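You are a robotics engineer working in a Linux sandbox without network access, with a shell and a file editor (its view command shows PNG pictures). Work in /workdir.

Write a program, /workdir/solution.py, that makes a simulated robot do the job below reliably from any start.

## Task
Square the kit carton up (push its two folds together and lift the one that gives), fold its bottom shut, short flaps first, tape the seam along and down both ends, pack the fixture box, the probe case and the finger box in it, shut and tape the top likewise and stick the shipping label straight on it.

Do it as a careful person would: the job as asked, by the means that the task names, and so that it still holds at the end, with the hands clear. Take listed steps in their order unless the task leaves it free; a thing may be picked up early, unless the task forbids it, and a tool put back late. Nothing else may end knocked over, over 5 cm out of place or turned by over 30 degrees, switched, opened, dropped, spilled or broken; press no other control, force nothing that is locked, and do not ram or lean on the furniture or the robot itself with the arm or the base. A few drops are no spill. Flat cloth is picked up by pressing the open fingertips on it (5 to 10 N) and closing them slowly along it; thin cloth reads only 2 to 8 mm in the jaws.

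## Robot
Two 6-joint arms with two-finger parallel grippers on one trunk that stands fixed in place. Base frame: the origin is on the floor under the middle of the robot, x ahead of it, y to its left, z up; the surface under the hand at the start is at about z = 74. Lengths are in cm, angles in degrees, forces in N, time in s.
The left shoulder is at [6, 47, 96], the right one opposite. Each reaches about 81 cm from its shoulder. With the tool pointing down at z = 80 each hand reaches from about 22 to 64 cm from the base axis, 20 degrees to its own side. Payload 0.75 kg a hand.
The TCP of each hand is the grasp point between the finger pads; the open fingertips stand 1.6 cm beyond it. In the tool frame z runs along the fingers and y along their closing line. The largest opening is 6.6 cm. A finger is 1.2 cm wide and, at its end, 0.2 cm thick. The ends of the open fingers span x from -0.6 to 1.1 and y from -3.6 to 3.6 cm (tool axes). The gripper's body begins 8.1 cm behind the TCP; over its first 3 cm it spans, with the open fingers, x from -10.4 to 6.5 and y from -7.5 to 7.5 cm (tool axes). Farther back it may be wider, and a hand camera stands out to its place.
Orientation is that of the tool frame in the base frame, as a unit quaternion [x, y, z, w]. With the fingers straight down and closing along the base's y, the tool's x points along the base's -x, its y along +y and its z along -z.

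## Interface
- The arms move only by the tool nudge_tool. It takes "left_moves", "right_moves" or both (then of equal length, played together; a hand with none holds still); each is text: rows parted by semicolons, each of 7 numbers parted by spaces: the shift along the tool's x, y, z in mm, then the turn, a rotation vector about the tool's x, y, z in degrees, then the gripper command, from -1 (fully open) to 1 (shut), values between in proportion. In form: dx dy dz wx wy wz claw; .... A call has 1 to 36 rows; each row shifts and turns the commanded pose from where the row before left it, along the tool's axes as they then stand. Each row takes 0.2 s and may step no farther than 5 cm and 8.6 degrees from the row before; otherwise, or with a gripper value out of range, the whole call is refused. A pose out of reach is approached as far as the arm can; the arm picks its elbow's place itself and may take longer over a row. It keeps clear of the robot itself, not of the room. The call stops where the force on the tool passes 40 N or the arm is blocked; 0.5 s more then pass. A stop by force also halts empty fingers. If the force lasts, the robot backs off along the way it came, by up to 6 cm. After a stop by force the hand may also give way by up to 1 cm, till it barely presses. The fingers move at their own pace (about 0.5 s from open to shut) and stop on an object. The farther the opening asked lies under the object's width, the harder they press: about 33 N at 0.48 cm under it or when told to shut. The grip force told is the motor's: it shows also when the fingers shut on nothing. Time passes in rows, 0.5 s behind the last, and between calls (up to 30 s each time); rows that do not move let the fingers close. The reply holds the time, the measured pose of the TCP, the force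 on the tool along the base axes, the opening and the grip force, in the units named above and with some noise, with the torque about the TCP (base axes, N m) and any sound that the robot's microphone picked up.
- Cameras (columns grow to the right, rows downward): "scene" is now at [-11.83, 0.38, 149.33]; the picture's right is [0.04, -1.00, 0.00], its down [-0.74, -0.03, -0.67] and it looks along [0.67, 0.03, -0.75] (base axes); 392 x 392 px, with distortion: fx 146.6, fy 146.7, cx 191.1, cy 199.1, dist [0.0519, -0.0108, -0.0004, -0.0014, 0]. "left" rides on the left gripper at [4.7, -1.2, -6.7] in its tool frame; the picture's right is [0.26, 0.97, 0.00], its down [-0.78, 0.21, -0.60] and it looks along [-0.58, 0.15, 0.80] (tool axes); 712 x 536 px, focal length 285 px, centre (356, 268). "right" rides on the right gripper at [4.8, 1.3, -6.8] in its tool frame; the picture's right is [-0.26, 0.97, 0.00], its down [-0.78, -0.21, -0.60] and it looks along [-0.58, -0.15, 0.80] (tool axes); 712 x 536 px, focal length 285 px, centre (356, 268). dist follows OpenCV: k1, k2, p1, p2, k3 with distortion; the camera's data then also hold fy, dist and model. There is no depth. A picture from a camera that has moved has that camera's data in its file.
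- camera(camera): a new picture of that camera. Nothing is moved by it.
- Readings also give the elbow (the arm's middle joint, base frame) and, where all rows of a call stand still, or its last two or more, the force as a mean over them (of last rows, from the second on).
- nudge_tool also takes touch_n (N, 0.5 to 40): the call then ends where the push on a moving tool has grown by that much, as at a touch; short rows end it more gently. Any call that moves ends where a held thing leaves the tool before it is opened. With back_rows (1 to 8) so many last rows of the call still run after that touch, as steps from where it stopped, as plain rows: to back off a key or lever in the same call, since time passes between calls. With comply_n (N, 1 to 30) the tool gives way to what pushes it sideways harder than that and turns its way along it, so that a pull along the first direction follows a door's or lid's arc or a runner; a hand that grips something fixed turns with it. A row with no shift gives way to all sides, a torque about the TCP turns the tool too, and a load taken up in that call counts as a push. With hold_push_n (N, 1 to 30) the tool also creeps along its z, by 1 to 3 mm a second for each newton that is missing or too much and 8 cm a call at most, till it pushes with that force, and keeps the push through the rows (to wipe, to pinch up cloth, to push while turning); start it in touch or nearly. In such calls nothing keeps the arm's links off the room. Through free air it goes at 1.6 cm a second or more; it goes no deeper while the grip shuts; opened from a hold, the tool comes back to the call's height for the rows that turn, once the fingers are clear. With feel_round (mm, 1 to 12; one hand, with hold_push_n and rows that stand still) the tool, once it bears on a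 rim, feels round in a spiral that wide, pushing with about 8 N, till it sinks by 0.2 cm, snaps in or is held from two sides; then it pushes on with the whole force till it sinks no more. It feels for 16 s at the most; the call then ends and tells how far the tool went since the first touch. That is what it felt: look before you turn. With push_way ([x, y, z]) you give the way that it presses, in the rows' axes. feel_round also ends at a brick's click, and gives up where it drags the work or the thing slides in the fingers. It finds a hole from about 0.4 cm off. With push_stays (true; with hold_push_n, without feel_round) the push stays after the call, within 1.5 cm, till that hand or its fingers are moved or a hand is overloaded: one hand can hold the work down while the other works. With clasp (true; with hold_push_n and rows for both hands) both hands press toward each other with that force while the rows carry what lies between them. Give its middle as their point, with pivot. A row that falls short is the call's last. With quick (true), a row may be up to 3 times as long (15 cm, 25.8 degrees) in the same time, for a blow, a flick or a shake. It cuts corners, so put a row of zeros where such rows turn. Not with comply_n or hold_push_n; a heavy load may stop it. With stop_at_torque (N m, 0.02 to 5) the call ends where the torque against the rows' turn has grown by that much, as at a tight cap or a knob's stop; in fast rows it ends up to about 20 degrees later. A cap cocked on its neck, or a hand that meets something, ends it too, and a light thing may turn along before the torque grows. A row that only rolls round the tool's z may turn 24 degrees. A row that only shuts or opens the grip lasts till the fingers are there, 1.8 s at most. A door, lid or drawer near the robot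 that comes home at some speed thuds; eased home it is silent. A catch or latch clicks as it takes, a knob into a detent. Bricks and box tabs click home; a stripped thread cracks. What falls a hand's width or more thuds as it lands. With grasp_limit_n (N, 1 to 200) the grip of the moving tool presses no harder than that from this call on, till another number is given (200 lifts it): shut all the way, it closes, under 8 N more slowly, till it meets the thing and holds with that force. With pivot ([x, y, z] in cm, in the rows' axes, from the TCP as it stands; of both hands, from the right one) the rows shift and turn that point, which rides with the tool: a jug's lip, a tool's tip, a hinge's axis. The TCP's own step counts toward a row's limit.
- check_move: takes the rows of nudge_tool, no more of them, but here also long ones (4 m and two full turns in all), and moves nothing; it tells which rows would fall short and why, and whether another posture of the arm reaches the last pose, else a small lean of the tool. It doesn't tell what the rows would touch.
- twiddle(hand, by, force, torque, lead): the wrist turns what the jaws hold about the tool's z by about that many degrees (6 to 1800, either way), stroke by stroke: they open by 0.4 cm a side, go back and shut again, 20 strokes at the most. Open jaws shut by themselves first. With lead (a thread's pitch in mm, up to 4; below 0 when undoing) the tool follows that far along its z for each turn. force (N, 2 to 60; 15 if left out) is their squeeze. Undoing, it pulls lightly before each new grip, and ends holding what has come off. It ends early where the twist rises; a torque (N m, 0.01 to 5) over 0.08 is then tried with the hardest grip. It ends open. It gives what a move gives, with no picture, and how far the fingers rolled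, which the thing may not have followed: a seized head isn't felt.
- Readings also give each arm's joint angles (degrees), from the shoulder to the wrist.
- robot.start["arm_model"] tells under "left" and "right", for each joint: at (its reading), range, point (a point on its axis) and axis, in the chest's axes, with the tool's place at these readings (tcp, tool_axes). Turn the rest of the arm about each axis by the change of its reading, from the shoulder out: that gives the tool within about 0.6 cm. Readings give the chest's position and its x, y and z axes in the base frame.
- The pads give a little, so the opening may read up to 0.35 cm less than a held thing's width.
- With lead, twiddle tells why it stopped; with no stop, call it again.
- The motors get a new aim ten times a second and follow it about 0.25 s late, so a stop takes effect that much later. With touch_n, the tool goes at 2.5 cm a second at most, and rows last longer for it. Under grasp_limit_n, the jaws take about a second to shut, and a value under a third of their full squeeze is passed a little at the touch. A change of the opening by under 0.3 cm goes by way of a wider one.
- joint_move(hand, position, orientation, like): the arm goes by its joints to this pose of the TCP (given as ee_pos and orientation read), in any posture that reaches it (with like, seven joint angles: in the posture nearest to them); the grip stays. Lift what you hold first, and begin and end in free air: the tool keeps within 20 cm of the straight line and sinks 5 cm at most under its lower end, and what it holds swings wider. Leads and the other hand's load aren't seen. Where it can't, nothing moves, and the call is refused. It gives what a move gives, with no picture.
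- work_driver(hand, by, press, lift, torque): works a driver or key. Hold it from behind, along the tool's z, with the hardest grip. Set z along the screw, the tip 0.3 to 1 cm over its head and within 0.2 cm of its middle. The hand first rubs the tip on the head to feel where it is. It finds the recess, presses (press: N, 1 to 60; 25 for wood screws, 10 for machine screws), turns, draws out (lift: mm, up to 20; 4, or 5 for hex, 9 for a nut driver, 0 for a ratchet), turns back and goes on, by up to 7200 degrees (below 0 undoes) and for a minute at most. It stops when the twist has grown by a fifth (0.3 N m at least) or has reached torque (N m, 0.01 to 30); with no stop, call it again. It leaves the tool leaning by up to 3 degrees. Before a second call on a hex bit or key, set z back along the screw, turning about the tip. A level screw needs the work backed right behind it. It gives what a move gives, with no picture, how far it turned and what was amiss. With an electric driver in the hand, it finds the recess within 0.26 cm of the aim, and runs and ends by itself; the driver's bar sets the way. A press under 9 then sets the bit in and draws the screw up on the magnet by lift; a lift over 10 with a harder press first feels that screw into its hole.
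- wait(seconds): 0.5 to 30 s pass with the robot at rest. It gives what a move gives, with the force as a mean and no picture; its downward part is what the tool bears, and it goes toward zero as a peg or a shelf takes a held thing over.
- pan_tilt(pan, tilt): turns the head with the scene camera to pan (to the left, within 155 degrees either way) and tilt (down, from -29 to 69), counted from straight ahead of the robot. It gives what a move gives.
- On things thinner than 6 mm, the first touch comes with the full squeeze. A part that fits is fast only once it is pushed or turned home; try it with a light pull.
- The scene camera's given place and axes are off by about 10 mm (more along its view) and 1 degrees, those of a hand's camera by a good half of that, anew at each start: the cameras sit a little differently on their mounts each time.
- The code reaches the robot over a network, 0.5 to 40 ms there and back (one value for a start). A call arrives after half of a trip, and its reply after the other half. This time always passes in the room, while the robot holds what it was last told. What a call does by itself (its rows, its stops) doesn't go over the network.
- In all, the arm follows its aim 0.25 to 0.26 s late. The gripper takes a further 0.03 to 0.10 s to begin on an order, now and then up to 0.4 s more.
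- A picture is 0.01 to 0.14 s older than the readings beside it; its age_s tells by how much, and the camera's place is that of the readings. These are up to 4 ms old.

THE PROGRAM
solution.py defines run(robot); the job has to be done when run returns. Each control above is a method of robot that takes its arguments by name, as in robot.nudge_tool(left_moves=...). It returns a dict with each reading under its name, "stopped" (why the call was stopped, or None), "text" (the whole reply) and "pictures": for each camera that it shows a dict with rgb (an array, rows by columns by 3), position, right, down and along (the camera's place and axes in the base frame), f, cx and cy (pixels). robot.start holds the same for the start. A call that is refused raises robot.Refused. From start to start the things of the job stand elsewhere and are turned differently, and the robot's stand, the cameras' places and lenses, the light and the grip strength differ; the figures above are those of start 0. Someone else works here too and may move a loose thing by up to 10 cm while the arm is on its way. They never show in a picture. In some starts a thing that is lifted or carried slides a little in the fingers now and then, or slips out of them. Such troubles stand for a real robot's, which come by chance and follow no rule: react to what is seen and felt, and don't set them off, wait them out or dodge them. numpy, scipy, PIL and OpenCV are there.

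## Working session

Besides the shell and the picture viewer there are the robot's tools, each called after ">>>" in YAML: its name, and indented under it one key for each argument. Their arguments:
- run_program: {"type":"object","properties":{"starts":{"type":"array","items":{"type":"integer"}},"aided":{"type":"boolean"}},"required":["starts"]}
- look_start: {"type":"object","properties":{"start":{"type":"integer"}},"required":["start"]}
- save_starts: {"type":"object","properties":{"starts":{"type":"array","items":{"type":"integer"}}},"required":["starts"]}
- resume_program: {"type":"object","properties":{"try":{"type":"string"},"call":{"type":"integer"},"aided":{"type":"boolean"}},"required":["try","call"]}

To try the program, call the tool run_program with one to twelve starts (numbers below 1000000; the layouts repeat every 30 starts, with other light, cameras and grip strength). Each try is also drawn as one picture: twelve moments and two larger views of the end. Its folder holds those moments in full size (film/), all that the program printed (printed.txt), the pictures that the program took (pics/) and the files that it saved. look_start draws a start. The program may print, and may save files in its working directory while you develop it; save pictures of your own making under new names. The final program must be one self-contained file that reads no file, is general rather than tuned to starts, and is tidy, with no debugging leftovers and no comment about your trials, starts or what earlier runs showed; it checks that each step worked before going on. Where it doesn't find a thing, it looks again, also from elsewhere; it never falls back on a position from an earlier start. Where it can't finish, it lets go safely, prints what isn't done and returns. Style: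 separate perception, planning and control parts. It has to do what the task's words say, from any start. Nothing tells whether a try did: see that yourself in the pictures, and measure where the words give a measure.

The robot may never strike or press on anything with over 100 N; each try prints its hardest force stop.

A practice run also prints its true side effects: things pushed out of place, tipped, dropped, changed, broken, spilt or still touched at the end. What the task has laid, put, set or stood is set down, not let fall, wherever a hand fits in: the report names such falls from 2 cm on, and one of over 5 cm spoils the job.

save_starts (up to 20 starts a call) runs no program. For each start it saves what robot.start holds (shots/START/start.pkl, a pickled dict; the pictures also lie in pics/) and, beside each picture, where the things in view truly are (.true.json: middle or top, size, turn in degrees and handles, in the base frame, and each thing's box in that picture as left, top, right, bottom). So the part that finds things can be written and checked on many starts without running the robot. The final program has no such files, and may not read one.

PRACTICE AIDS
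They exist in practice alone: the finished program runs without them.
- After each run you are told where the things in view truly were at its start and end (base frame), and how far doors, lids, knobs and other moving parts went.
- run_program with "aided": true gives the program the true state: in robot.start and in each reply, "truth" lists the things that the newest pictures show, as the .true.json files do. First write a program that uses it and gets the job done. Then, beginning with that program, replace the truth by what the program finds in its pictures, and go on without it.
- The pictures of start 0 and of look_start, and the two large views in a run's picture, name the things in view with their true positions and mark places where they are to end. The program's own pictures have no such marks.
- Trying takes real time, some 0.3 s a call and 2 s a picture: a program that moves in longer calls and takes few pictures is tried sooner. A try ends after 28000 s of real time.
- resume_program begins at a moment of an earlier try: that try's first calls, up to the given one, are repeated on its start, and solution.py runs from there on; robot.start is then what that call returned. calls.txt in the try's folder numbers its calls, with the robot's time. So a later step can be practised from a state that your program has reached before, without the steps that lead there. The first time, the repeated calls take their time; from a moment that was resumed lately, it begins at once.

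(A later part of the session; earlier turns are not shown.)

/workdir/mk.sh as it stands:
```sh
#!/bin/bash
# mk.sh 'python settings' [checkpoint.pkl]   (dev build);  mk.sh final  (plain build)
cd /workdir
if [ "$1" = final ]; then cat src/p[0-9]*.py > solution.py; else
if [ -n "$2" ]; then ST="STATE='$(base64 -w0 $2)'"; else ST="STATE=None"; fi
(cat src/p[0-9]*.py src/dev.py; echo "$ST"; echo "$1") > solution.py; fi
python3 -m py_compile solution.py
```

View /workdir/runs/087_start16/film.png

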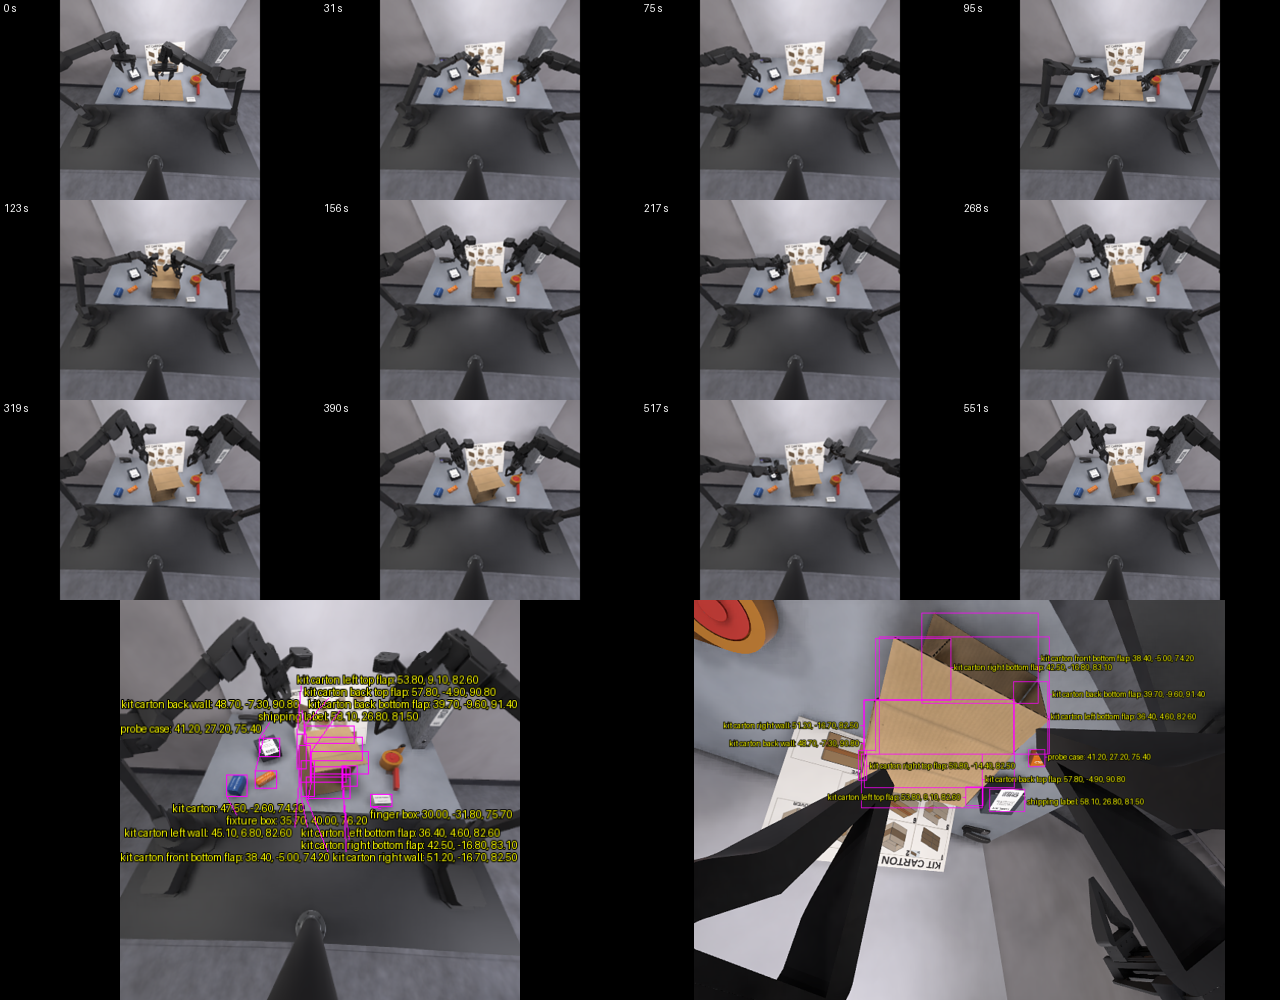

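```bash
cd /workdir; cat src/dev.py
```

```text
import pickle,base64,sys,time,zlib,traceback
np.set_printoptions(precision=2, suppress=True, linewidth=200)
LOG=open('log.txt','w')
def log(*a): print(*a,file=LOG,flush=True)
SNAP=set();WATCH="probe case";VERBOSE=set();SPLIT=set();SHOOT=();STOP=None;TRIES=9
class Spy:
    def __init__(s,robot): s.robot=robot;s.start=robot.start;s.n=0;s.truth=robot.start.get('truth',[]);s.Refused=robot.Refused;s.pics=[];s.job=None;s.t=0
    def __getattr__(s,name):
        def f(**a):
            r=getattr(s.robot,name)(**a);s.n+=1;s.truth=r.get('truth',s.truth);s.t=r.get('t',s.t);s.gf=r.get('right_grasp_force',0) or getattr(s,'gf',0);m=s.job.m
            if name=='camera':
                p=dict(r['pictures'][a['camera']]);p['rgb']=cv2.imencode('.jpg',p['rgb'],[1,97,cv2.IMWRITE_JPEG_SAMPLING_FACTOR,cv2.IMWRITE_JPEG_SAMPLING_FACTOR_444])[1]
                c=s.job.sight.cameras[a['camera']]
                s.pics.append(dict(n=s.n,cam=a['camera'],pic=p,truth=s.truth,pose={h:x.pose for h,x in m.arms.items()},motors={h:x.motors for h,x in m.arms.items()},carton=s.job.carton and s.job.carton.__dict__,cal=(c.grey,c.mount,c.arm and c.arm.offset,c.arm and c.arm.lean),by=[f.name for f in traceback.extract_stack()][-5:-3]))
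            for l in r['text'].split('\n'):
                k=l.split(':')[0]
                if l and not (k.startswith(('left_','right_','chest','head','truth','taken','stops so')) or k=='t' or 'joints allow' in k): log('   #%d !'%s.n,l[:170])
            return r
        return f
    def T(s,name):
        for t in s.truth:
            if t['name']==name: return t
    def angles(s):
        o=[]
        for t in sorted(s.truth,key=lambda t:t['name']):
            if 'now' in t and t['name'][:3]=='kit' and (abs(t['now'])>.5) and t['name'][11:] not in ('back wall','right wall'): o.append('%s=%.0f'%(''.join(w[0] for w in t['name'].split()[2:] if w!='flap'),t['now']))
        f,b=s.T('kit carton'),s.T('kit carton back wall')
        if f and b: o.append('%s'%((np.array(f['centre'])+b['centre'])/2).round(1))
        return ' '.join(o)
def show(m,tag='',hands=HANDS):
    o='#%d %s'%(m.robot.n,tag)
    for h in hands:
        a=m.arms[h];P=a.pose
        o+=' %s p%s e%s %.0fd F%s w%.1f'%(h[0],P[:3,3].round(1),a.off_goal(a.contact).round(1),distance(P,a.goal)[1],a.force.round().astype(int),a.width)
    log('    ',' '.join(o.split()),'|',m.robot.angles())
ARM_MODEL={'left': {'at': [35.4, 6.08, 0.0, 98.85, 0.0, 76.32, 35.24], 'range': [[-175.0, 175.0], [-104.0, 70.0], [0.0, 0.0], [2.0, 178.0], [-175.0, 175.0], [-105.0, 126.0], [-175.0, 175.0]], 'point': [[6.0, 47.0, -4.8], [6.0, 47.0, 0.0], [6.0, 47.0, 0.0], [13.42, 41.73, 29.2], [29.17, 30.53, 24.05], [37.05, 24.94, 21.47], [36.86, 25.07, 11.0]], 'axis': [[0.0, 0.0, -1.0], [0.5793, 0.8151, 0.0], [0.0, 0.0, 0.0], [0.5793, 0.8151, 0.0], [-0.7876, 0.5597, 0.2577], [0.5793, 0.8151, -0.0001], [0.0178, -0.0126, 0.9998]], 'slides': [False, False, False, False, False, False, False], 'tcp': [36.7, 25.19, 1.5], 'tool_axes': [[-0.9999, 0.0019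, 0.0171], [0.0021, 0.9999, 0.0125], [-0.017, 0.0126, -0.9998]]}, 'right': {'at': [53.34, 23.82, 0.0, 73.41, 0.01, 84.13, 53.1], 'range': [[-175.0, 175.0], [-104.0, 70.0], [0.0, 0.0], [2.0, 178.0], [-175.0, 175.0], [-105.0, 126.0], [-175.0, 175.0]], 'point': [[6.0, -47.0, -4.81], [6.0, -47.0, 0.0], [6.0, -47.0, 0.0], [16.49, -32.91, 25.04], [28.33, -16.99, 22.52], [34.25, -9.03, 21.26], [34.1, -9.23, 10.79]], 'axis': [[0.0, 0.0, 1.0], [-0.8022, 0.597, 0.0], [0.0, 0.0, 0.0], [-0.8022, 0.597, 0.0], [0.5923, 0.7959, -0.1259], [-0.8022, 0.597, 0.0002], [-0.0144, -0.019, -0.9997]], 'slides': [False, False, False, False, False, False, False], 'tcp': [33.97, -9.41, 1.29], 'tool_axes': [[-0.9999, -0.0034, 0.0137], [-0.0036, 0.9998, -0.019], [-0.0136, -0.019, -0.9997]]}}
def hand_points(width=6.6):
    P=[]
    for s in (-1,1):
        for z,x0,x1,t in ((1.6,-.6,.6,.2),(-1,-1.5,1.4,.9),(-3.5,-2.4,2.1,1.6),(-6,-3.3,2.8,2.3),(-8,-3,3,2.3)):
            P+=[[x,s*(width/2+y),z] for x in (x0,x1) for y in (0,t)]
    box=lambda xs,ys,zs:[[x,y,z] for x in xs for y in ys for z in zs]
    P+=box((-3,3),(-7.5,-3.7,0,3.7,7.5),(-11,-8))+box((-10.4,-6),(-2.2,2.2),(-13.5,-9))+box((4,6.5),(-1.5,1.5),(-9.5,-7))+box((-3,3),(-3,3),(-14,-17,-20,-23))
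    return np.array(P,float)
def arm_points(a,q,width=6.6):
    T,p,_=a.chain(q);L=np.array([p[i]+(p[j]-p[i])*s for i,j in ((1,2),(2,4)) for s in np.linspace(0,1,11)])
    Hp=hand_points(width)
    if a.load[0]>3: Hp=np.r_[Hp,apply(inv(GUN_GRIP),[[x,y,z] for x,y in ((15,-6),(15,-3),(11,-6),(7,-5.5),(3,-4.6),(8.7,1),(3.3,6.2),(-2,1)) for z in (-2.9,2.9)]+[[x,y,z] for x in (-15.3,-12,-9,-6) for y in (-2.7,-.6) for z in (-1.5,1.5)])]
    return np.r_[apply(T,Hp),L],np.r_[np.zeros(len(Hp)),np.full(len(L),3.5)]
def audit(m,trace):
    """trace: list of (qL,wL,qR,wR) per row"""
    o=[];tr=trace
    for k,a in enumerate((m.left,m.right)):
        Q=np.array([t[2*k] for t in tr])
        if abs(Q-Q[0]).max()<1e-6: continue
        mg=[a.margin(q) for q in Q];i=int(np.argmin(mg));st=abs(np.diff(Q,axis=0)).max()
        if mg[i]<4 or st>25: o.append('%s margin %.0f at %s step %.0f'%(a.name,mg[i],Q[i].round(),st))
        z=min((arm_points(a,t[2*k],t[2*k+1])[0][20*2:20*2+52,2]).min() for t in tr)
        if z<75: o.append('%s body z %.1f'%(a.name,z))
    dm=99
    for t in tr:
        (P,r),(Q,s)=arm_points(m.left,t[0],t[1]),arm_points(m.right,t[2],t[3]);dm=min(dm,(np.linalg.norm(P[:,None]-Q,axis=2)-r[:,None]-s).min())
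    if dm<2.5: o.append('arms %.1f apart'%dm)
    if o: log('   AUDIT #%d'%(m.robot.n+1),'; '.join(o))
_row=Arm.row
def _rowspy(a,goal,push):
    if not hasattr(a,'tr') or not a.tr: a.tr=[a.goal_angles]
    r=_row(a,goal,push);a.tr.append(a.goal_angles);return r
Arm.row=_rowspy
_call=Motion.call
def _callspy(m,control,**k):
    if control=='nudge_tool':
        T=[getattr(a,'tr',None) or [a.goal_angles] for a in (m.left,m.right)];w=[(1-a.claw)*3.3 for a in (m.left,m.right)]
        audit(m,[(T[0][min(i,len(T[0])-1)],w[0],T[1][min(i,len(T[1])-1)],w[1]) for i in range(max(map(len,T)))])
        m.left.tr=m.right.tr=None
    return _call(m,control,**k)
Motion.call=_callspy

def wrapfn(name,after):
    f=globals()[name]
    def g(*a,**k):
        r=f(*a,**k);after(r,*a);return r
    globals()[name]=g
def cs(c): return ' '.join(('(%.1f %.1f) %.1f t%d sh%.0f %s %s'%(*c.place[:2,3],heading_of(c.place[:3,0]),c.turns,c.shear,np.round(c.bottom).astype(int),np.round(c.top).astype(int))).split())
SPY=[]
wrapfn('fit_carton',lambda r,V,G,*_:log('  #%d fit'%SPY[0].n,len(V),'%.2f'%r[1],*((cs(r[0]),'|',SPY[0].angles()) if V[0].camera.arm else ('scene',(inv(G[0].place)@r[0].place)[:2,3]))))
wrapfn('calibrate',lambda r,V,f:log('  cal',cs(r[0]),np.array(r[1]),'|',SPY[0].angles(),*[c.arm.offset for c in dict.fromkeys(v.camera for v in V) if c.arm]))
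def _s(r,v,th,*a):
    if 'surroundings' in [f.name for f in traceback.extract_stack()] and r[1]>SEEN: return
    if 'find_inside' in [f.name for f in traceback.extract_stack()] or (len(a)<3 and 'find_thing' in [f.name for f in traceback.extract_stack()]): return
    if th is HELD_GUN: log('  held',(inv(a[0])@r[0])[:3,3],turn_of((inv(a[0])@r[0])[:3,:3]))
    t=SPY[0].T(th.name.replace('tape gun','red tape gun'))
    log('  #%d see'%SPY[0].n,th.name,'hand' if v.camera.arm else 'scene','%.2f'%r[1],r[0][:3,3].round(1),'%.0f t%.0f'%(heading_of(r[0][:3,0]),np.degrees(np.arccos(min(1,r[0][2,2])))),'|',t and (t['centre'],t['yaw'],t['tilt']))
wrapfn('search',_s)
wrapfn('find_inside',lambda r,v,b,c,l:log('  inside',b.name,'%.2f'%r[1],(inv(c.place)@r[0])[:3,3].round(1),'%.0f'%heading_of((inv(c.place)@r[0])[:3,0]),'| true',trueinside(b,c)))
def trueinside(b,c):
    S=SPY[0];t,f,k=S.T(b.name),S.T('kit carton'),S.T('kit carton back wall')
    if t and f and k: return apply(inv(on_table(*((np.array(f['centre'])+k['centre'])/2)[:2],f['yaw']+90)),t['centre']).round(1),t['yaw']-f['yaw']-90,t['tilt']
wrapfn('tape_shows',lambda r,*a:log('  tape',np.array(r)))
_move=Motion.move
def _movespy(m,left=None,right=None,**k):
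    try: _move(m,left,right,**k)
    finally:
        st=[f.name for f in traceback.extract_stack()][:-1];st=[n for n in st if n not in('go','play','grip','_movespy','_playspy')]
        if st[-1] in SNAP:
            for c in SHOOT: m.picture(c)
            t=m.robot.T(WATCH);log('     #%d'%m.robot.n,st[-1],t and (t['centre'],t['yaw'],t['tilt']),*[(a.pose[:3,3].round(1),'w%.1f'%a.width) for a,p in zip((m.left,m.right),(left,right)) if p is not None])
        elif 'gun' in VERBOSE and right is not None and m.right.load[0]: log('     #%d'%m.robot.n,gunline(m))
        elif st[-1] in VERBOSE: show(m,st[-1],[h for h,p in zip(HANDS,(left,right)) if p is not None])
Motion.move=_movespy
_play=Motion.play
def _playspy(m,*stages,**k):
    if traceback.extract_stack()[-2].name not in SPLIT: return _play(m,*stages,**k)
    for s in stages:
        _play(m,s,**k)
        for c in SHOOT: m.picture(c)
Motion.play=_playspy
def state(job,k,spy):
    return pickle.dumps(dict(n=spy.n,k=k,arms={h:{a:b for a,b in x.__dict__.items() if a!='tr'} for h,x in job.m.arms.items()},cams={h:{a:b for a,b in c.__dict__.items() if a!='arm'} for h,c in job.sight.cameras.items()},job={a:(b.__dict__ if a=='carton' and b else b) for a,b in job.__dict__.items() if a not in('m','sight','held','places')}))
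_init=Job.__init__;_steps=Job.steps;_run=run
class Done(BaseException): pass
def _jobinit(job,spy):
    spy.job=job;job.first=0
    if not STATE: return _init(job,spy)
    st=pickle.loads(base64.b64decode(STATE));spy.n=st['n'];real=spy.start;spy.start=dict(real,arm_model=ARM_MODEL,pictures={});_init(job,spy)
    for h,a in job.m.arms.items(): a.__dict__.update(st['arms'][h]);a.read(real)
    for h,d in st['cams'].items(): c=job.sight.cameras[h]=Camera.__new__(Camera);c.__dict__.update(d,arm=job.m.arms.get(h))
    job.__dict__.update({a:b for a,b in st['job'].items() if a=='carton'});job.carton=Carton(**st['job']['carton']);job.first=st['k']
def _stepsspy(job):
    spy=job.m.robot
    def w(k,name,f):
        def g():
            if STOP is not None and k>=STOP: open('ck_%d.pkl'%k,'wb').write(state(job,k,spy));log('END before',k,'call',spy.n);raise Done
            if k not in seen: open('ck_%d.pkl'%k,'wb').write(state(job,k,spy))
            seen.add(k);job.k=k;log('STEP',k,name,'call',spy.n,'t=%.0f'%spy.t)
            try: f()
            except Failure as e:
                log('FAIL',e);show(job.m);fails.append(1)
                if len(fails)>=TRIES: raise Done
                raise
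        return g
    seen=set();fails=[]
    return [(n,w(k,n,f)) for k,(n,f) in enumerate(_steps(job))][job.first:]
Job.__init__=_jobinit;Job.steps=_stepsspy
def run(robot):
    spy=Spy(robot);SPY[:]=[spy]
    try: _run(spy)
    except Done: pass
    finally: log('calls',spy.n,'t',spy.t,'cpu %.0f'%time.process_time());pickle.dump(spy.pics,open('pics.pkl','wb'))
def est_force(a):
    """force at the contact point, from the servo's deflection"""
    q=a.angles;aimq=a.inverse(a.lean@a.sent,a.goal_angles-a.offset);tau=np.radians(aimq-a.motors-a.lead(q,np.zeros(3)))*STIFFNESS
    T,p,ax=a.chain(q);J=np.cross(ax,apply(T,a.contact)-p)/100;W=1/np.radians(FRICTION)/STIFFNESS
    return np.linalg.lstsq(J*W[:,None],tau*W,rcond=None)[0]
def gunline(m):
    S=m.robot;t,f,b=S.T('red tape gun'),S.T('kit carton'),S.T('kit carton back wall');a=m.right;c=S.job.carton
    o='F%s w%.2f'%((c.place[:3,:3].T@est_force(a)).round(1),a.width)
    if GRIP:
        G=inv(c.place)@a.pose@inv(GRIP[0]);o+=' nom%s t%.0f'%((apply(G,ROLLER)-c.lid*Z).round(1),heading_of(-G[1:3,0]))
    if t and f and b:
        mid=(np.array(f['centre'])+b['centre'])/2;P=inv(on_table(*mid[:2],heading_of(c.place[:3,0])));C=apply(P,t['centre']);v=apply(P,t['handles'][0])-C
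        tl=heading_of(v[1:])+np.degrees(np.arctan2(1.65,9.25));o+=' true%s t%.0f sw%.0f'%((C+gun_axes(tl)@ROLLER-c.lid*Z-2*v[0]*X*.76).round(1),tl,np.degrees(np.arcsin(v[0]/9.4)))
    return o
GRIP=[];_lay=lay_tape
def lay_tape(m,c,g):
    GRIP[:]=[g];job=m.robot.job;open('ck_t.pkl','wb').write(state(job,job.k,m.robot));log('  CK t call',m.robot.n,'grip %.1f'%m.robot.gf)
    if 'gun' in VERBOSE: m.picture('scene')
    _lay(m,c,g)
```

```bash
cd /workdir; for d in runs/087_* runs/082_*; do echo -n "$d "; grep -B1 -A2 -m1 "^STEP 2" $d/log.txt | grep "fit 2" | cut -c1-120; done; ./mk.sh 'VERBOSE={"lock_square","carry","square_up"};SPLIT={"carry"};STOP=3;TRIES=1' runs/087_start16/ck_1.pkl
```

```text
runs/087_start13   #80 fit 2 0.99 (44.5 -6.9) -0.1 t0 sh81 [ 1 0 1 43] [0 0 0 0] | bb=-5 lw=80 rb=38 [44.8 -6.4 82.8]
  #107 fit 2 0.93 (45.0 -6.2) 2.7 t1 sh82 [ 3 -4 -2 39] [1 0 0 2] | bb=-4 ft=2 lw=82 rb=38 [45.1 -5.4 87.6]
runs/087_start15   #73 fit 2 0.94 (44.5 -6.2) -0.2 t0 sh81 [ 0 0 0 -1] [ 0 0 -1 0] | bb=-5 lw=81 rb=39 [45.  -5.9 82.8]
  #101 fit 2 0.92 (44.9 -6.0) 1.6 t1 sh82 [ 0 -4 -1 -2] [1 0 0 0] | bb=-3 ft=1 lw=83 rb=38 [45.4 -5.8 87.6]
runs/087_start16   #79 fit 2 0.97 (45.0 -6.7) 1.8 t0 sh78 [1 0 1 6] [ 0 0 -1 -4] | bb=-6 lw=77 rb=32 [45.6 -6.7 82.6]
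  #100 fit 2 0.96 (47.2 -4.4) 12.0 t0 sh76 [ 4 -4 2 8] [ 0 0 0 -6] | bb=-7 fb=1 lw=76 rb=32 [47.8 -4.4 82.6]
runs/087_start17   #80 fit 2 0.95 (44.7 -6.3) 0.9 t0 sh81 [ 0 0 0 43] [ 0 0 0 -1] | bb=-5 fb=1 lw=80 rb=37 [44.6 -6.4 82.8]
  #100 fit 2 1.00 (44.9 -5.9) 2.0 t1 sh83 [ 0 -4 0 38] [0 0 0 0] | bb=-3 fb=1 lw=83 rb=37 [44.6 -6.1 87.6]
runs/087_start18   #77 fit 2 1.00 (44.7 -6.4) 0.8 t0 sh82 [ 0 -2 1 43] [0 0 0 0] | bb=-5 fb=1 lw=82 rb=42 [44.6 -6.6 82.8]
  #104 fit 2 1.00 (44.8 -6.1) 1.5 t1 sh84 [ 0 -4 -1 42] [0 0 0 1] | bb=-2 fb=1 lw=84 rb=41 [44.6 -6.1 87.6]
runs/087_start19   #77 fit 2 0.99 (44.8 -5.9) 0.8 t0 sh82 [-1 0 0 43] [0 0 0 0] | bb=-4 lw=82 rb=40 [45.2 -6.1 82.8]
  #102 fit 2 1.00 (44.8 -5.9) 1.9 t1 sh83 [-1 -5 -1 40] [0 0 0 0] | bb=-3 ft=1 lw=83 rb=39 [45.2 -6.1 87.6]
runs/087_start2   #81 fit 2 0.98 (44.6 -6.8) 0.4 t0 sh81 [ 0 0 -1 43] [0 0 0 0] | bb=-5 lw=80 rb=38 [44.9 -6.8 82.8]
  #105 fit 2 0.99 (45.0 -6.1) 1.4 t1 sh83 [ 0 -3 -1 38] [0 0 0 1] | bb=-3 ft=1 lw=83 rb=37 [45.  -6.1 87.6]
runs/087_start20   #80 fit 2 0.95 (44.4 -6.5) 0.1 t0 sh82 [ 0 0 1 43] [0 0 0 1] | bb=-5 lw=82 rb=42 [44.8 -6.7 82.8]
  #106 fit 2 0.99 (45.8 -5.7) 3.8 t1 sh83 [ 0 -5 0 42] [1 0 0 1] | bb=-4 ft=1 lw=83 rb=42 [46.2 -6.  87.6]
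runs/087_start21   #77 fit 2 0.99 (44.5 -6.6) 0.6 t0 sh81 [ 0 -2 0 43] [0 0 0 0] | bb=-5 lw=81 rb=39 [43.8 -6.8 82.8]
  #98 fit 2 0.99 (45.0 -5.8) 0.1 t1 sh83 [ 0 -5 -1 39] [0 0 1 0] | bb=-3 lw=83 rb=39 [44.2 -6.  87.6]
runs/087_start23   #79 fit 2 1.00 (44.5 -6.2) -0.1 t0 sh82 [-1 -2 0 43] [0 0 0 0] | bb=-5 lw=81 rb=40 [44.6 -6.4 82.8]
  #103 fit 2 1.00 (44.8 -5.8) 0.4 t1 sh83 [-1 -4 0 41] [0 0 1 0] | bb=-3 lw=83 rb=40 [44.8 -6.  87.6]
runs/087_start6   #75 fit 2 0.96 (44.4 -6.0) 1.5 t0 sh81 [-1 -2 1 43] [0 0 0 0] | bb=-4 lw=81 rb=38 [44.  -5.9 82.8]
  #96 fit 2 0.99 (45.0 -5.9) 0.6 t1 sh83 [-1 -3 0 39] [0 0 0 0] | bb=-3 lw=83 rb=38 [44.6 -5.8 87.6]
runs/087_start9   #77 fit 2 0.97 (44.8 -6.0) 0.2 t0 sh81 [ 1 0 2 -3] [0 0 0 1] | bb=-5 lw=81 rb=38 [44.4 -5.9 82.8]
  #101 fit 2 0.90 (45.2 -5.8) 2.7 t1 sh82 [ 0 -3 -1 -4] [1 0 1 1] | bb=-3 ft=2 lw=82 rb=37 [44.6 -5.8 87.6]
runs/082_start10   #76 fit 2 0.91 (44.1 -6.2) 2.3 t0 sh82 [ 1 -3 1 1] [0 0 1 1] | bb=-4 lw=82 rb=40 [44.2 -6.2 82.8]
  #100 fit 2 0.88 (45.2 -6.0) 1.4 t1 sh83 [ 0 -3 -1 4] [1 0 0 1] | bb=-2 ft=1 lw=84 rb=39 [45.  -5.8 87.6]
runs/082_start11   #75 fit 2 0.99 (44.7 -5.9) 2.1 t0 sh81 [ 2 -1 2 0] [0 0 0 0] | bb=-5 lw=81 rb=38 [44.4 -5.6 82.8]
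  #100 fit 2 0.92 (45.9 -5.9) 4.8 t1 sh82 [ 0 -4 1 4] [1 0 1 1] | bb=-4 ft=1 lw=82 rb=38 [45.4 -5.7 87.6]
runs/082_start2   #74 fit 2 0.98 (44.1 -6.4) 0.8 t0 sh82 [ 0 -1 1 43] [0 0 0 1] | bb=-5 lw=82 rb=42 [44.3 -6.4 82.8]
  #100 fit 2 0.99 (45.0 -6.2) 1.4 t1 sh83 [ 0 -3 -1 43] [0 0 0 1] | bb=-3 lw=84 rb=42 [45.  -6.2 87.6]
runs/082_start4   #80 fit 2 0.99 (44.6 -6.3) 1.5 t0 sh81 [-1 -1 -1 43] [0 0 0 0] | bb=-5 lw=81 rb=38 [44.3 -7.  82.8]
  #104 fit 2 0.99 (44.8 -5.8) 1.1 t1 sh82 [ 0 -4 -1 39] [0 0 0 0] | bb=-3 ft=1 lw=82 rb=38 [44.4 -6.4 87.6]
runs/082_start5   #73 fit 2 0.98 (44.2 -5.9) 2.2 t0 sh82 [ 2 -2 1 43] [0 0 0 1] | bb=-4 lw=81 rb=38 [44.2 -5.7 82.8]
  #99 fit 2 0.96 (45.1 -6.0) 2.0 t1 sh82 [-1 -3 -1 39] [0 0 0 2] | bb=-3 lw=83 rb=38 [44.8 -5.8 87.6]
runs/082_start6   #75 fit 2 0.96 (44.3 -6.1) 1.6 t0 sh82 [ 0 -2 0 43] [0 0 0 0] | bb=-4 lw=81 rb=39 [43.8 -6.  82.8]
  #96 fit 2 0.99 (44.9 -5.9) 1.1 t1 sh83 [ 0 -3 0 39] [ 0 0 0 -1] | bb=-3 lw=83 rb=39 [44.4 -5.8 87.6]
runs/082_start8   #75 fit 2 0.99 (44.5 -6.6) 0.1 t0 sh81 [ 0 0 0 43] [0 0 0 0] | bb=-5 lw=80 rb=38 [44.4 -6.6 82.8]
  #99 fit 2 1.00 (45.0 -5.9) 1.4 t1 sh82 [ 0 -4 0 39] [0 0 0 0] | bb=-3 lw=83 rb=38 [44.8 -5.8 87.6]
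runs/082_start9   #78 fit 2 0.98 (44.5 -6.3) -0.0 t0 sh81 [ 1 0 1 43] [0 0 0 1] | bb=-5 lw=81 rb=39 [44.2 -6.2 82.8]
  #102 fit 2 1.00 (47.3 -5.7) 5.7 t1 sh81 [ 0 -4 0 39] [1 0 1 0] | bb=-4 ft=1 lw=81 rb=39 [46.8 -5.8 87.6]
```

>>> resume_program:
  try: "087_start16"
  call: 38
  aided: true

```text
start 16: the program ran to its end; ended at 203 s after 70 calls; force stops 0; side effects: none; picture: runs/088_start16/film.png
truly, at the start (base frame, cm): kit carton middle [43.0, 3.5, 74.2], turned -90.0 degrees; fixture box middle [35.7, 40.0, 76.2], turned 173.0 degrees; kit carton inside top [38.5, 3.5, 82.8], turned -90.0 degrees; probe case middle [41.2, 27.2, 75.4], turned -47.0 degrees; finger box middle [30.0, -31.8, 75.7], turned -86.0 degrees; shipping label middle [58.1, 26.8, 81.5], turned -61.0 degrees; kit carton back bottom flap middle [33.6, -13.5, 75.2], turned to 0.0 degrees (shut 90.0, open 0.0); kit carton front bottom flap middle [33.6, 3.5, 74.2], turned to 0.0 degrees (shut 90.0, open 0.0); kit carton left bottom flap middle [34.0, 7.0, 74.9], turned to 0.0 degrees (shut 90.0, open 0.0); kit carton back wall middle [43.0, -13.5, 75.2], turned to 178.0 degrees (shut 90.0, open 0.0); kit carton left wall middle [43.0, 7.0, 74.9], turned to 2.0 degrees (shut 90.0, open 0.0); label feeder middle [60.4, 28.1, 77.7], turned -61.0 degrees; kit carton left top flap middle [52.0, 7.0, 74.9], turned to 0.0 degrees (shut 90.0, open 0.0); kit carton back top flap middle [52.4, -13.5, 75.2], turned to 0.0 degrees (shut 90.0, open 0.0); kit carton front top flap middle [52.4, 3.5, 74.2], turned to 0.0 degrees (shut 90.0, open 0.0)
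truly, at the end (base frame, cm): kit carton middle [45.7, -2.9, 74.2], turned -73.0 degrees; fixture box middle [35.7, 40.0, 76.2], turned 173.0 degrees; probe case middle [41.2, 27.2, 75.4], turned -47.0 degrees; finger box middle [30.0, -31.8, 75.7], turned -86.0 degrees; shipping label middle [58.1, 26.8, 81.5], turned -61.0 degrees; kit carton back bottom flap middle [38.1, -9.9, 91.5], turned to -7.5 degrees (shut 90.0, open 0.0); kit carton back wall middle [47.0, -7.1, 91.0], turned to 105.1 degrees (shut 90.0, open 0.0); kit carton left bottom flap middle [34.2, 3.9, 82.6], turned to 0.0 degrees (shut 90.0, open 0.0); kit carton right bottom flap middle [41.4, -16.9, 83.1], turned to 33.0 degrees (shut 90.0, open 0.0); kit carton left wall middle [42.8, 6.6, 82.6], turned to 74.9 degrees (shut 90.0, open 0.0); kit carton back top flap middle [56.0, -4.3, 91.0], turned to 0.0 degrees (shut 90.0, open 0.0); kit carton left top flap middle [51.4, 9.3, 82.6], turned to 0.0 degrees (shut 90.0, open 0.0); kit carton right wall middle [50.0, -16.7, 82.5], turned to 74.9 degrees (shut 90.0, open 0.0); kit carton right top flap middle [58.6, -14.0, 82.5], turned to 0.4 degrees (shut 90.0, open 0.0); kit carton front bottom flap middle [36.8, -5.7, 74.2], turned to 0.3 degrees (shut 90.0, open 0.0)
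truly, parts that move: kit carton back bottom flap turns from 90 (shut) to 0 (open) degrees: 0 at the start, -8.4 to 0 on the way, -7.5 at the end; kit carton front bottom flap turns from 90 (shut) to 0 (open) degrees: 0 at the start, 0 to 0.4 on the way, 0.3 at the end; kit carton left bottom flap turns from 90 (shut) to 0 (open) degrees: 0 at the start, 0 to 0 on the way, 0 at the end; kit carton back wall turns from 90 (shut) to 0 (open) degrees: 178 at the start, 90.6 to 178 on the way, 105.1 at the end; kit carton left wall turns from 90 (shut) to 0 (open) degrees: 2 at the start, 2 to 89.4 on the way, 74.9 at the end; kit carton left top flap turns from 90 (shut) to 0 (open) degrees: 0 at the start, 0 to 0 on the way, 0 at the end; kit carton back top flap turns from 90 (shut) to 0 (open) degrees: 0 at the start, 0 to 0 on the way, 0 at the end; kit carton front top flap turns from 90 (shut) to 0 (open) degrees: 0 at the start, 0 to 0.2 on the way, 0.2 at the end
```

```bash
cd /workdir; cut -c1-230 runs/088_start16/log.txt
```

```text
STEP 1 square the carton up call 38 t=0
  #42 fit 1 0.95 scene [ 0.08 -0.  ]
     #43 square_up l p[42.3 17. 77.4] e[-0.1 0.1 -0.3] 0d F[ 5 -6 -3] w6.6 r p[ 42.3 -27.5 78. ] e[-0.2 -0.1 -0.2] 0d F[ 5 3 -3] w6.6 | lw=2 [43.  -5.  74.7]
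     #44 square_up l p[42.4 17.1 75.7] e[-0.1 0.2 0. ] 0d F[-2 3 9] w6.6 r p[ 42.6 -26.9 76.2] e[0. 0.1 0.1] 0d F[-4 -3 2] w6.6 | lw=2 [43.  -5.  74.7]
     #45 square_up l p[42.5 16.2 75.8] e[ 0. -0.3 0.1] 1d F[5 4 1] w6.6 r p[ 42.5 -25.7 76.4] e[-0. 0.8 0.2] 0d F[ -5 -10 2] w6.6 | lw=2 [43.1 -4.8 74.7]
     #46 square_up l p[42.5 16.2 75.8] e[ 0.1 -0.3 0.1] 1d F[ 3 11 8] w6.6 r p[ 42.7 -25.6 76.4] e[0.1 0.9 0.2] 1d F[ -6 -22 3] w6.6 | lw=2 [43.2 -4.7 74.7]
     #47 square_up l p[42.5 16.3 75.8] e[ 0. -0.3 0.1] 1d F[ 2 11 7] w6.6 r p[ 42.7 -25.4 77.6] e[0.2 0.9 0.2] 1d F[ -1 -19 -4] w6.6 | lw=6 [43.2 -4.6 75.3]
     #48 square_up l p[42.4 16.3 75.8] e[ 0. -0.3 0.1] 1d F[ 3 12 5] w6.6 r p[ 42.7 -25.2 79.4] e[0.2 0.9 0.3] 1d F[ 0 -16 -3] w6.6 | lw=12 [43.1 -4.5 76.2]
     #49 square_up l p[42.4 16.4 75.8] e[-0. -0.3 0.1] 1d F[-3 13 -1] w6.6 r p[ 42.6 -24.6 81.5] e[0. 0.9 0.1] 1d F[ 0 -13 -3] w6.6 | lw=20 [43.  -4.2 77.2]
     #50 square_up l p[42.4 16.4 75.8] e[-0. -0.3 -0. ] 1d F[ 5 5 -4] w6.6 r p[ 42.5 -23.3 84.3] e[0. 0.8 0.2] 1d F[ 0 -10 -1] w6.6 | lw=30 [43.  -3.6 78.6]
     #51 square_up l p[42.2 16.4 75.8] e[-0.2 -0.3 -0.1] 1d F[ 3 0 -3] w6.6 r p[ 42.3 -20.8 87.6] e[-0.2 0.6 -0.1] 1d F[ 0 -5 -3] w6.6 | lw=44 [42.8 -2.4 80.3]
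   AUDIT #52 left body z 74.7
     #52 square_up l p[44.9 7.9 75.8] e[-0.1 -0.1 0.1] 1d F[2 1 0] w6.6 r p[ 44.9 -18.3 93. ] e[-0.1 0.1 -0.2] 0d F[-6 -6 -1] w6.6 | lw=89 [45.2 -5.9 83.3]
     #53 lock_square r p[ 45. -17.7 93.2] e[-0. 0.3 -0.2] 1d F[-7 -9 -1] w6.6 | lw=89 [45.3 -5.8 83.4]
     #54 lock_square r p[ 45. -17.8 92.9] e[-0. 0.2 -0.5] 0d F[-2 -3 8] w6.6 | lw=89 [45.3 -5.8 83.2]
   AUDIT #55 left body z 74.7
     #55 lock_square l p[45. 1.9 95.2] e[-0. -0.2 0.1] 0d F[-3 4 0] w6.6 | lw=88 [45.2 -5.8 82.8]
     #56 lock_square l p[44.7 1.9 93.4] e[-0.3 -0.2 0.3] 1d F[ 2 0 27] w6.5 | lw=86 [45.3 -6.  82.8]
     #57 lock_square r p[ 45.1 -20. 97.1] e[ 0.1 -0.1 -0.3] 1d F[-2 1 -4] w6.6 | lw=86 [45.2 -6.1 82.8]
     #63 lock_square r p[ 37.8 -14. 82.8] e[-0.5 0. -0.4] 1d F[-12 -6 3] w0.0 | bb=-4 lw=86 [45.8 -5.8 82.8]
     #64 lock_square r p[ 33.4 -24. 83.2] e[-0.1 -0. -0. ] 0d F[ 3 2 -5] w0.0 | bb=-1 lw=86 [45.8 -5.8 82.8]
     #65 lock_square l p[45. 2. 95.9] e[-0. -0.1 -0.2] 1d F[-1 1 -4] w6.6 | bb=-6 lw=78 [45.7 -6.2 82.7]
  #73 fit 2 0.99 (45.1 -6.2) 2.2 t0 sh79 [ 2 -1 0 43] [ 0 0 -1 -4] | bb=-6 lw=78 rb=33 [45.7 -6.2 82.7]
STEP 2 stand it bottom up call 73 t=152
  #81 fit 1 1.00 scene [-0.02  0.15]
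     #82 carry l p[43.2 8.2 84.2] e[ 0.1 -0. 0. ] 0d F[-4 4 3] w0.0 r p[ 44.2 -20.9 84. ] e[-0. -0.1 -0.1] 0d F[-4 -3 2] w6.6 | bb=-6 lw=78 rb=33 [45.7 -6.2 82.7]
     #83 carry l p[43. 7.4 84.4] e[-0.1 -0.3 0.3] 1d F[-6 12 3] w0.0 r p[ 44.3 -20.2 84.3] e[0.2 0.1 0.1] 1d F[-4 -9 3] w6.6 | bb=-4 lw=80 rb=33 [45.8 -6.  82.8]
     #84 carry l p[43. 7.4 84.4] e[-0.1 -0.3 0.3] 1d F[-5 12 4] w0.0 r p[ 44.4 -20.2 84.3] e[0.2 0.1 0.2] 1d F[ -2 -10 2] w6.6 | bb=-4 lw=80 rb=33 [45.8 -6.  82.8]
     #85 carry l p[42.6 7.4 85.4] e[-0.5 -0.3 -0.3] 1d F[ 4 2 -7] w0.0 r p[ 44.1 -20.1 85.9] e[-0.1 0.2 0.2] 1d F[ 5 -4 -4] w6.6 | bb=-3 lw=82 rb=33 [45.4 -6.  84. ]
     #86 carry l p[42.8 7.2 87.8] e[-0.6 -0.5 -0.1] 1d F[-2 7 -6] w0.0 r p[ 44.6 -20.1 88.3] e[0.2 0.2 0.5] 1d F[ 0 -6 -3] w6.6 | bb=-2 lw=84 rb=33 [45.6 -6.3 86.2]
     #87 carry l p[43.2 7.3 89.6] e[-0.5 -0.5 -0.1] 1d F[-3 7 -5] w0.0 r p[ 44.6 -20.1 90. ] e[0.1 0.1 0.3] 1d F[ 0 -7 -4] w6.6 | bb=-2 lw=84 rb=33 [45.4 -6.2 87.8]
     #88 carry l p[43.4 7.3 91.3] e[-0.7 -0.6 -0.1] 1d F[-4 7 -4] w0.0 r p[ 44.9 -20.1 91.6] e[0.1 0.1 0.3] 1d F[-1 -6 -3] w6.6 | bb=-2 lw=84 rb=33 [45.4 -6.2 89.2]
     #89 carry l p[43.8 7.4 92.7] e[-0.6 -0.5 0.2] 1d F[-7 10 0] w0.0 r p[ 45.1 -20.1 92.7] e[0.1 0.1 0.1] 1d F[-5 -7 0] w6.6 | bb=-2 lw=84 rb=33 [45.4 -6.1 90.4]
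     #90 carry l p[44.2 7.4 93.5] e[-0.6 -0.5 0.2] 1d F[-9 10 0] w0.0 r p[ 45.4 -20.1 93.4] e[0.1 0.1 0.1] 1d F[-5 -7 0] w6.6 | bb=-2 lw=84 rb=33 [45.4 -6.2 91. ]
     #91 carry l p[44.6 7.4 93.8] e[-0.5 -0.5 0.2] 1d F[-9 10 -1] w0.0 r p[ 45.7 -20. 93.7] e[0.1 0.1 0.1] 1d F[-6 -6 -1] w6.6 | bb=-2 lw=84 rb=33 [45.6 -6.1 91. ]
     #92 carry l p[45. 7.4 93.7] e[-0.6 -0.5 0.2] 1d F[-8 11 1] w0.0 r p[ 45.9 -20. 93.6] e[0.1 0.1 0.1] 1d F[-6 -8 0] w6.6 | bb=-1 lw=84 rb=33 [45.7 -6.  90.8]
     #93 carry l p[45.4 7.6 93.1] e[-0.4 -0.4 0.2] 1d F[-8 10 1] w0.0 r p[ 46.2 -19.9 93.2] e[0.1 0.2 0.3] 1d F[-7 -7 0] w6.6 | bb=-2 lw=84 rb=33 [45.8 -5.8 90.1]
     #94 carry l p[45.8 7.6 92.2] e[-0.3 -0.4 0.3] 1d F[-9 12 1] w0.0 r p[ 46.6 -19.9 92.5] e[0.4 0.1 0.6] 1d F[-6 -9 4] w6.6 | bb=-3 lw=81 rb=33 [46.  -5.8 89.5]
     #95 carry l p[46.4 7.5 91.4] e[-0.1 -0.6 0.9] 1d F[-9 6 2] w0.0 r p[ 46.8 -19.8 91.3] e[0.4 0.2 0.8] 2d F[-8 -5 3] w6.6 | bb=-6 lw=78 rb=33 [46.5 -5.9 89.2]
     #96 carry l p[46.6 7.4 90.4] e[ 0.2 -0.6 1.1] 2d F[-1 5 5] w0.0 r p[ 46.8 -19.6 89.9] e[0.3 0.4 0.6] 1d F[ 1 -4 2] w6.6 | bb=-8 lw=74 rb=33 [47.2 -6.  89. ]
     #97 carry l p[46.5 8.3 89.2] e[ 0.1 -0.1 0.2] 0d F[ 1 -1 2] w0.0 r p[ 46.5 -20.3 88.9] e[ 0.1 -0. -0.1] 0d F[ 2 -1 2] w6.6 | bb=-8 lw=75 rb=33 [46.7 -4.9 83.2]
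     #98 carry l p[46.4 10.1 88.8] e[-0.1 0.1 -0.3] 0d F[ 8 -5 -4] w0.0 r p[ 46.3 -22.1 88.8] e[-0.1 -0. -0.2] 0d F[ 8 1 -4] w6.6 | bb=-8 lw=75 rb=33 [46.4 -5.  82.6]
  #108 fit 2 0.98 (45.8 -5.0) 17.7 t0 sh76 [ 4 -7 1 43] [ 0 0 0 -5] | bb=-8 lw=75 rb=33 [46.4 -5.  82.6]
FAIL the carton hasn't turned
     #108 l p[ 35.3 8.8 114.3] e[ 0.1 0.1 -0.1] 0d F[ 6 -6 6] w6.6 r p[ 33.3 -19.3 114.4] e[-0.1 -0.1 0.1] 0d F[-2 0 -4] w6.6 | bb=-8 lw=75 rb=33 [46.4 -5.  82.6]
calls 108 t 203.1 cpu 4
```

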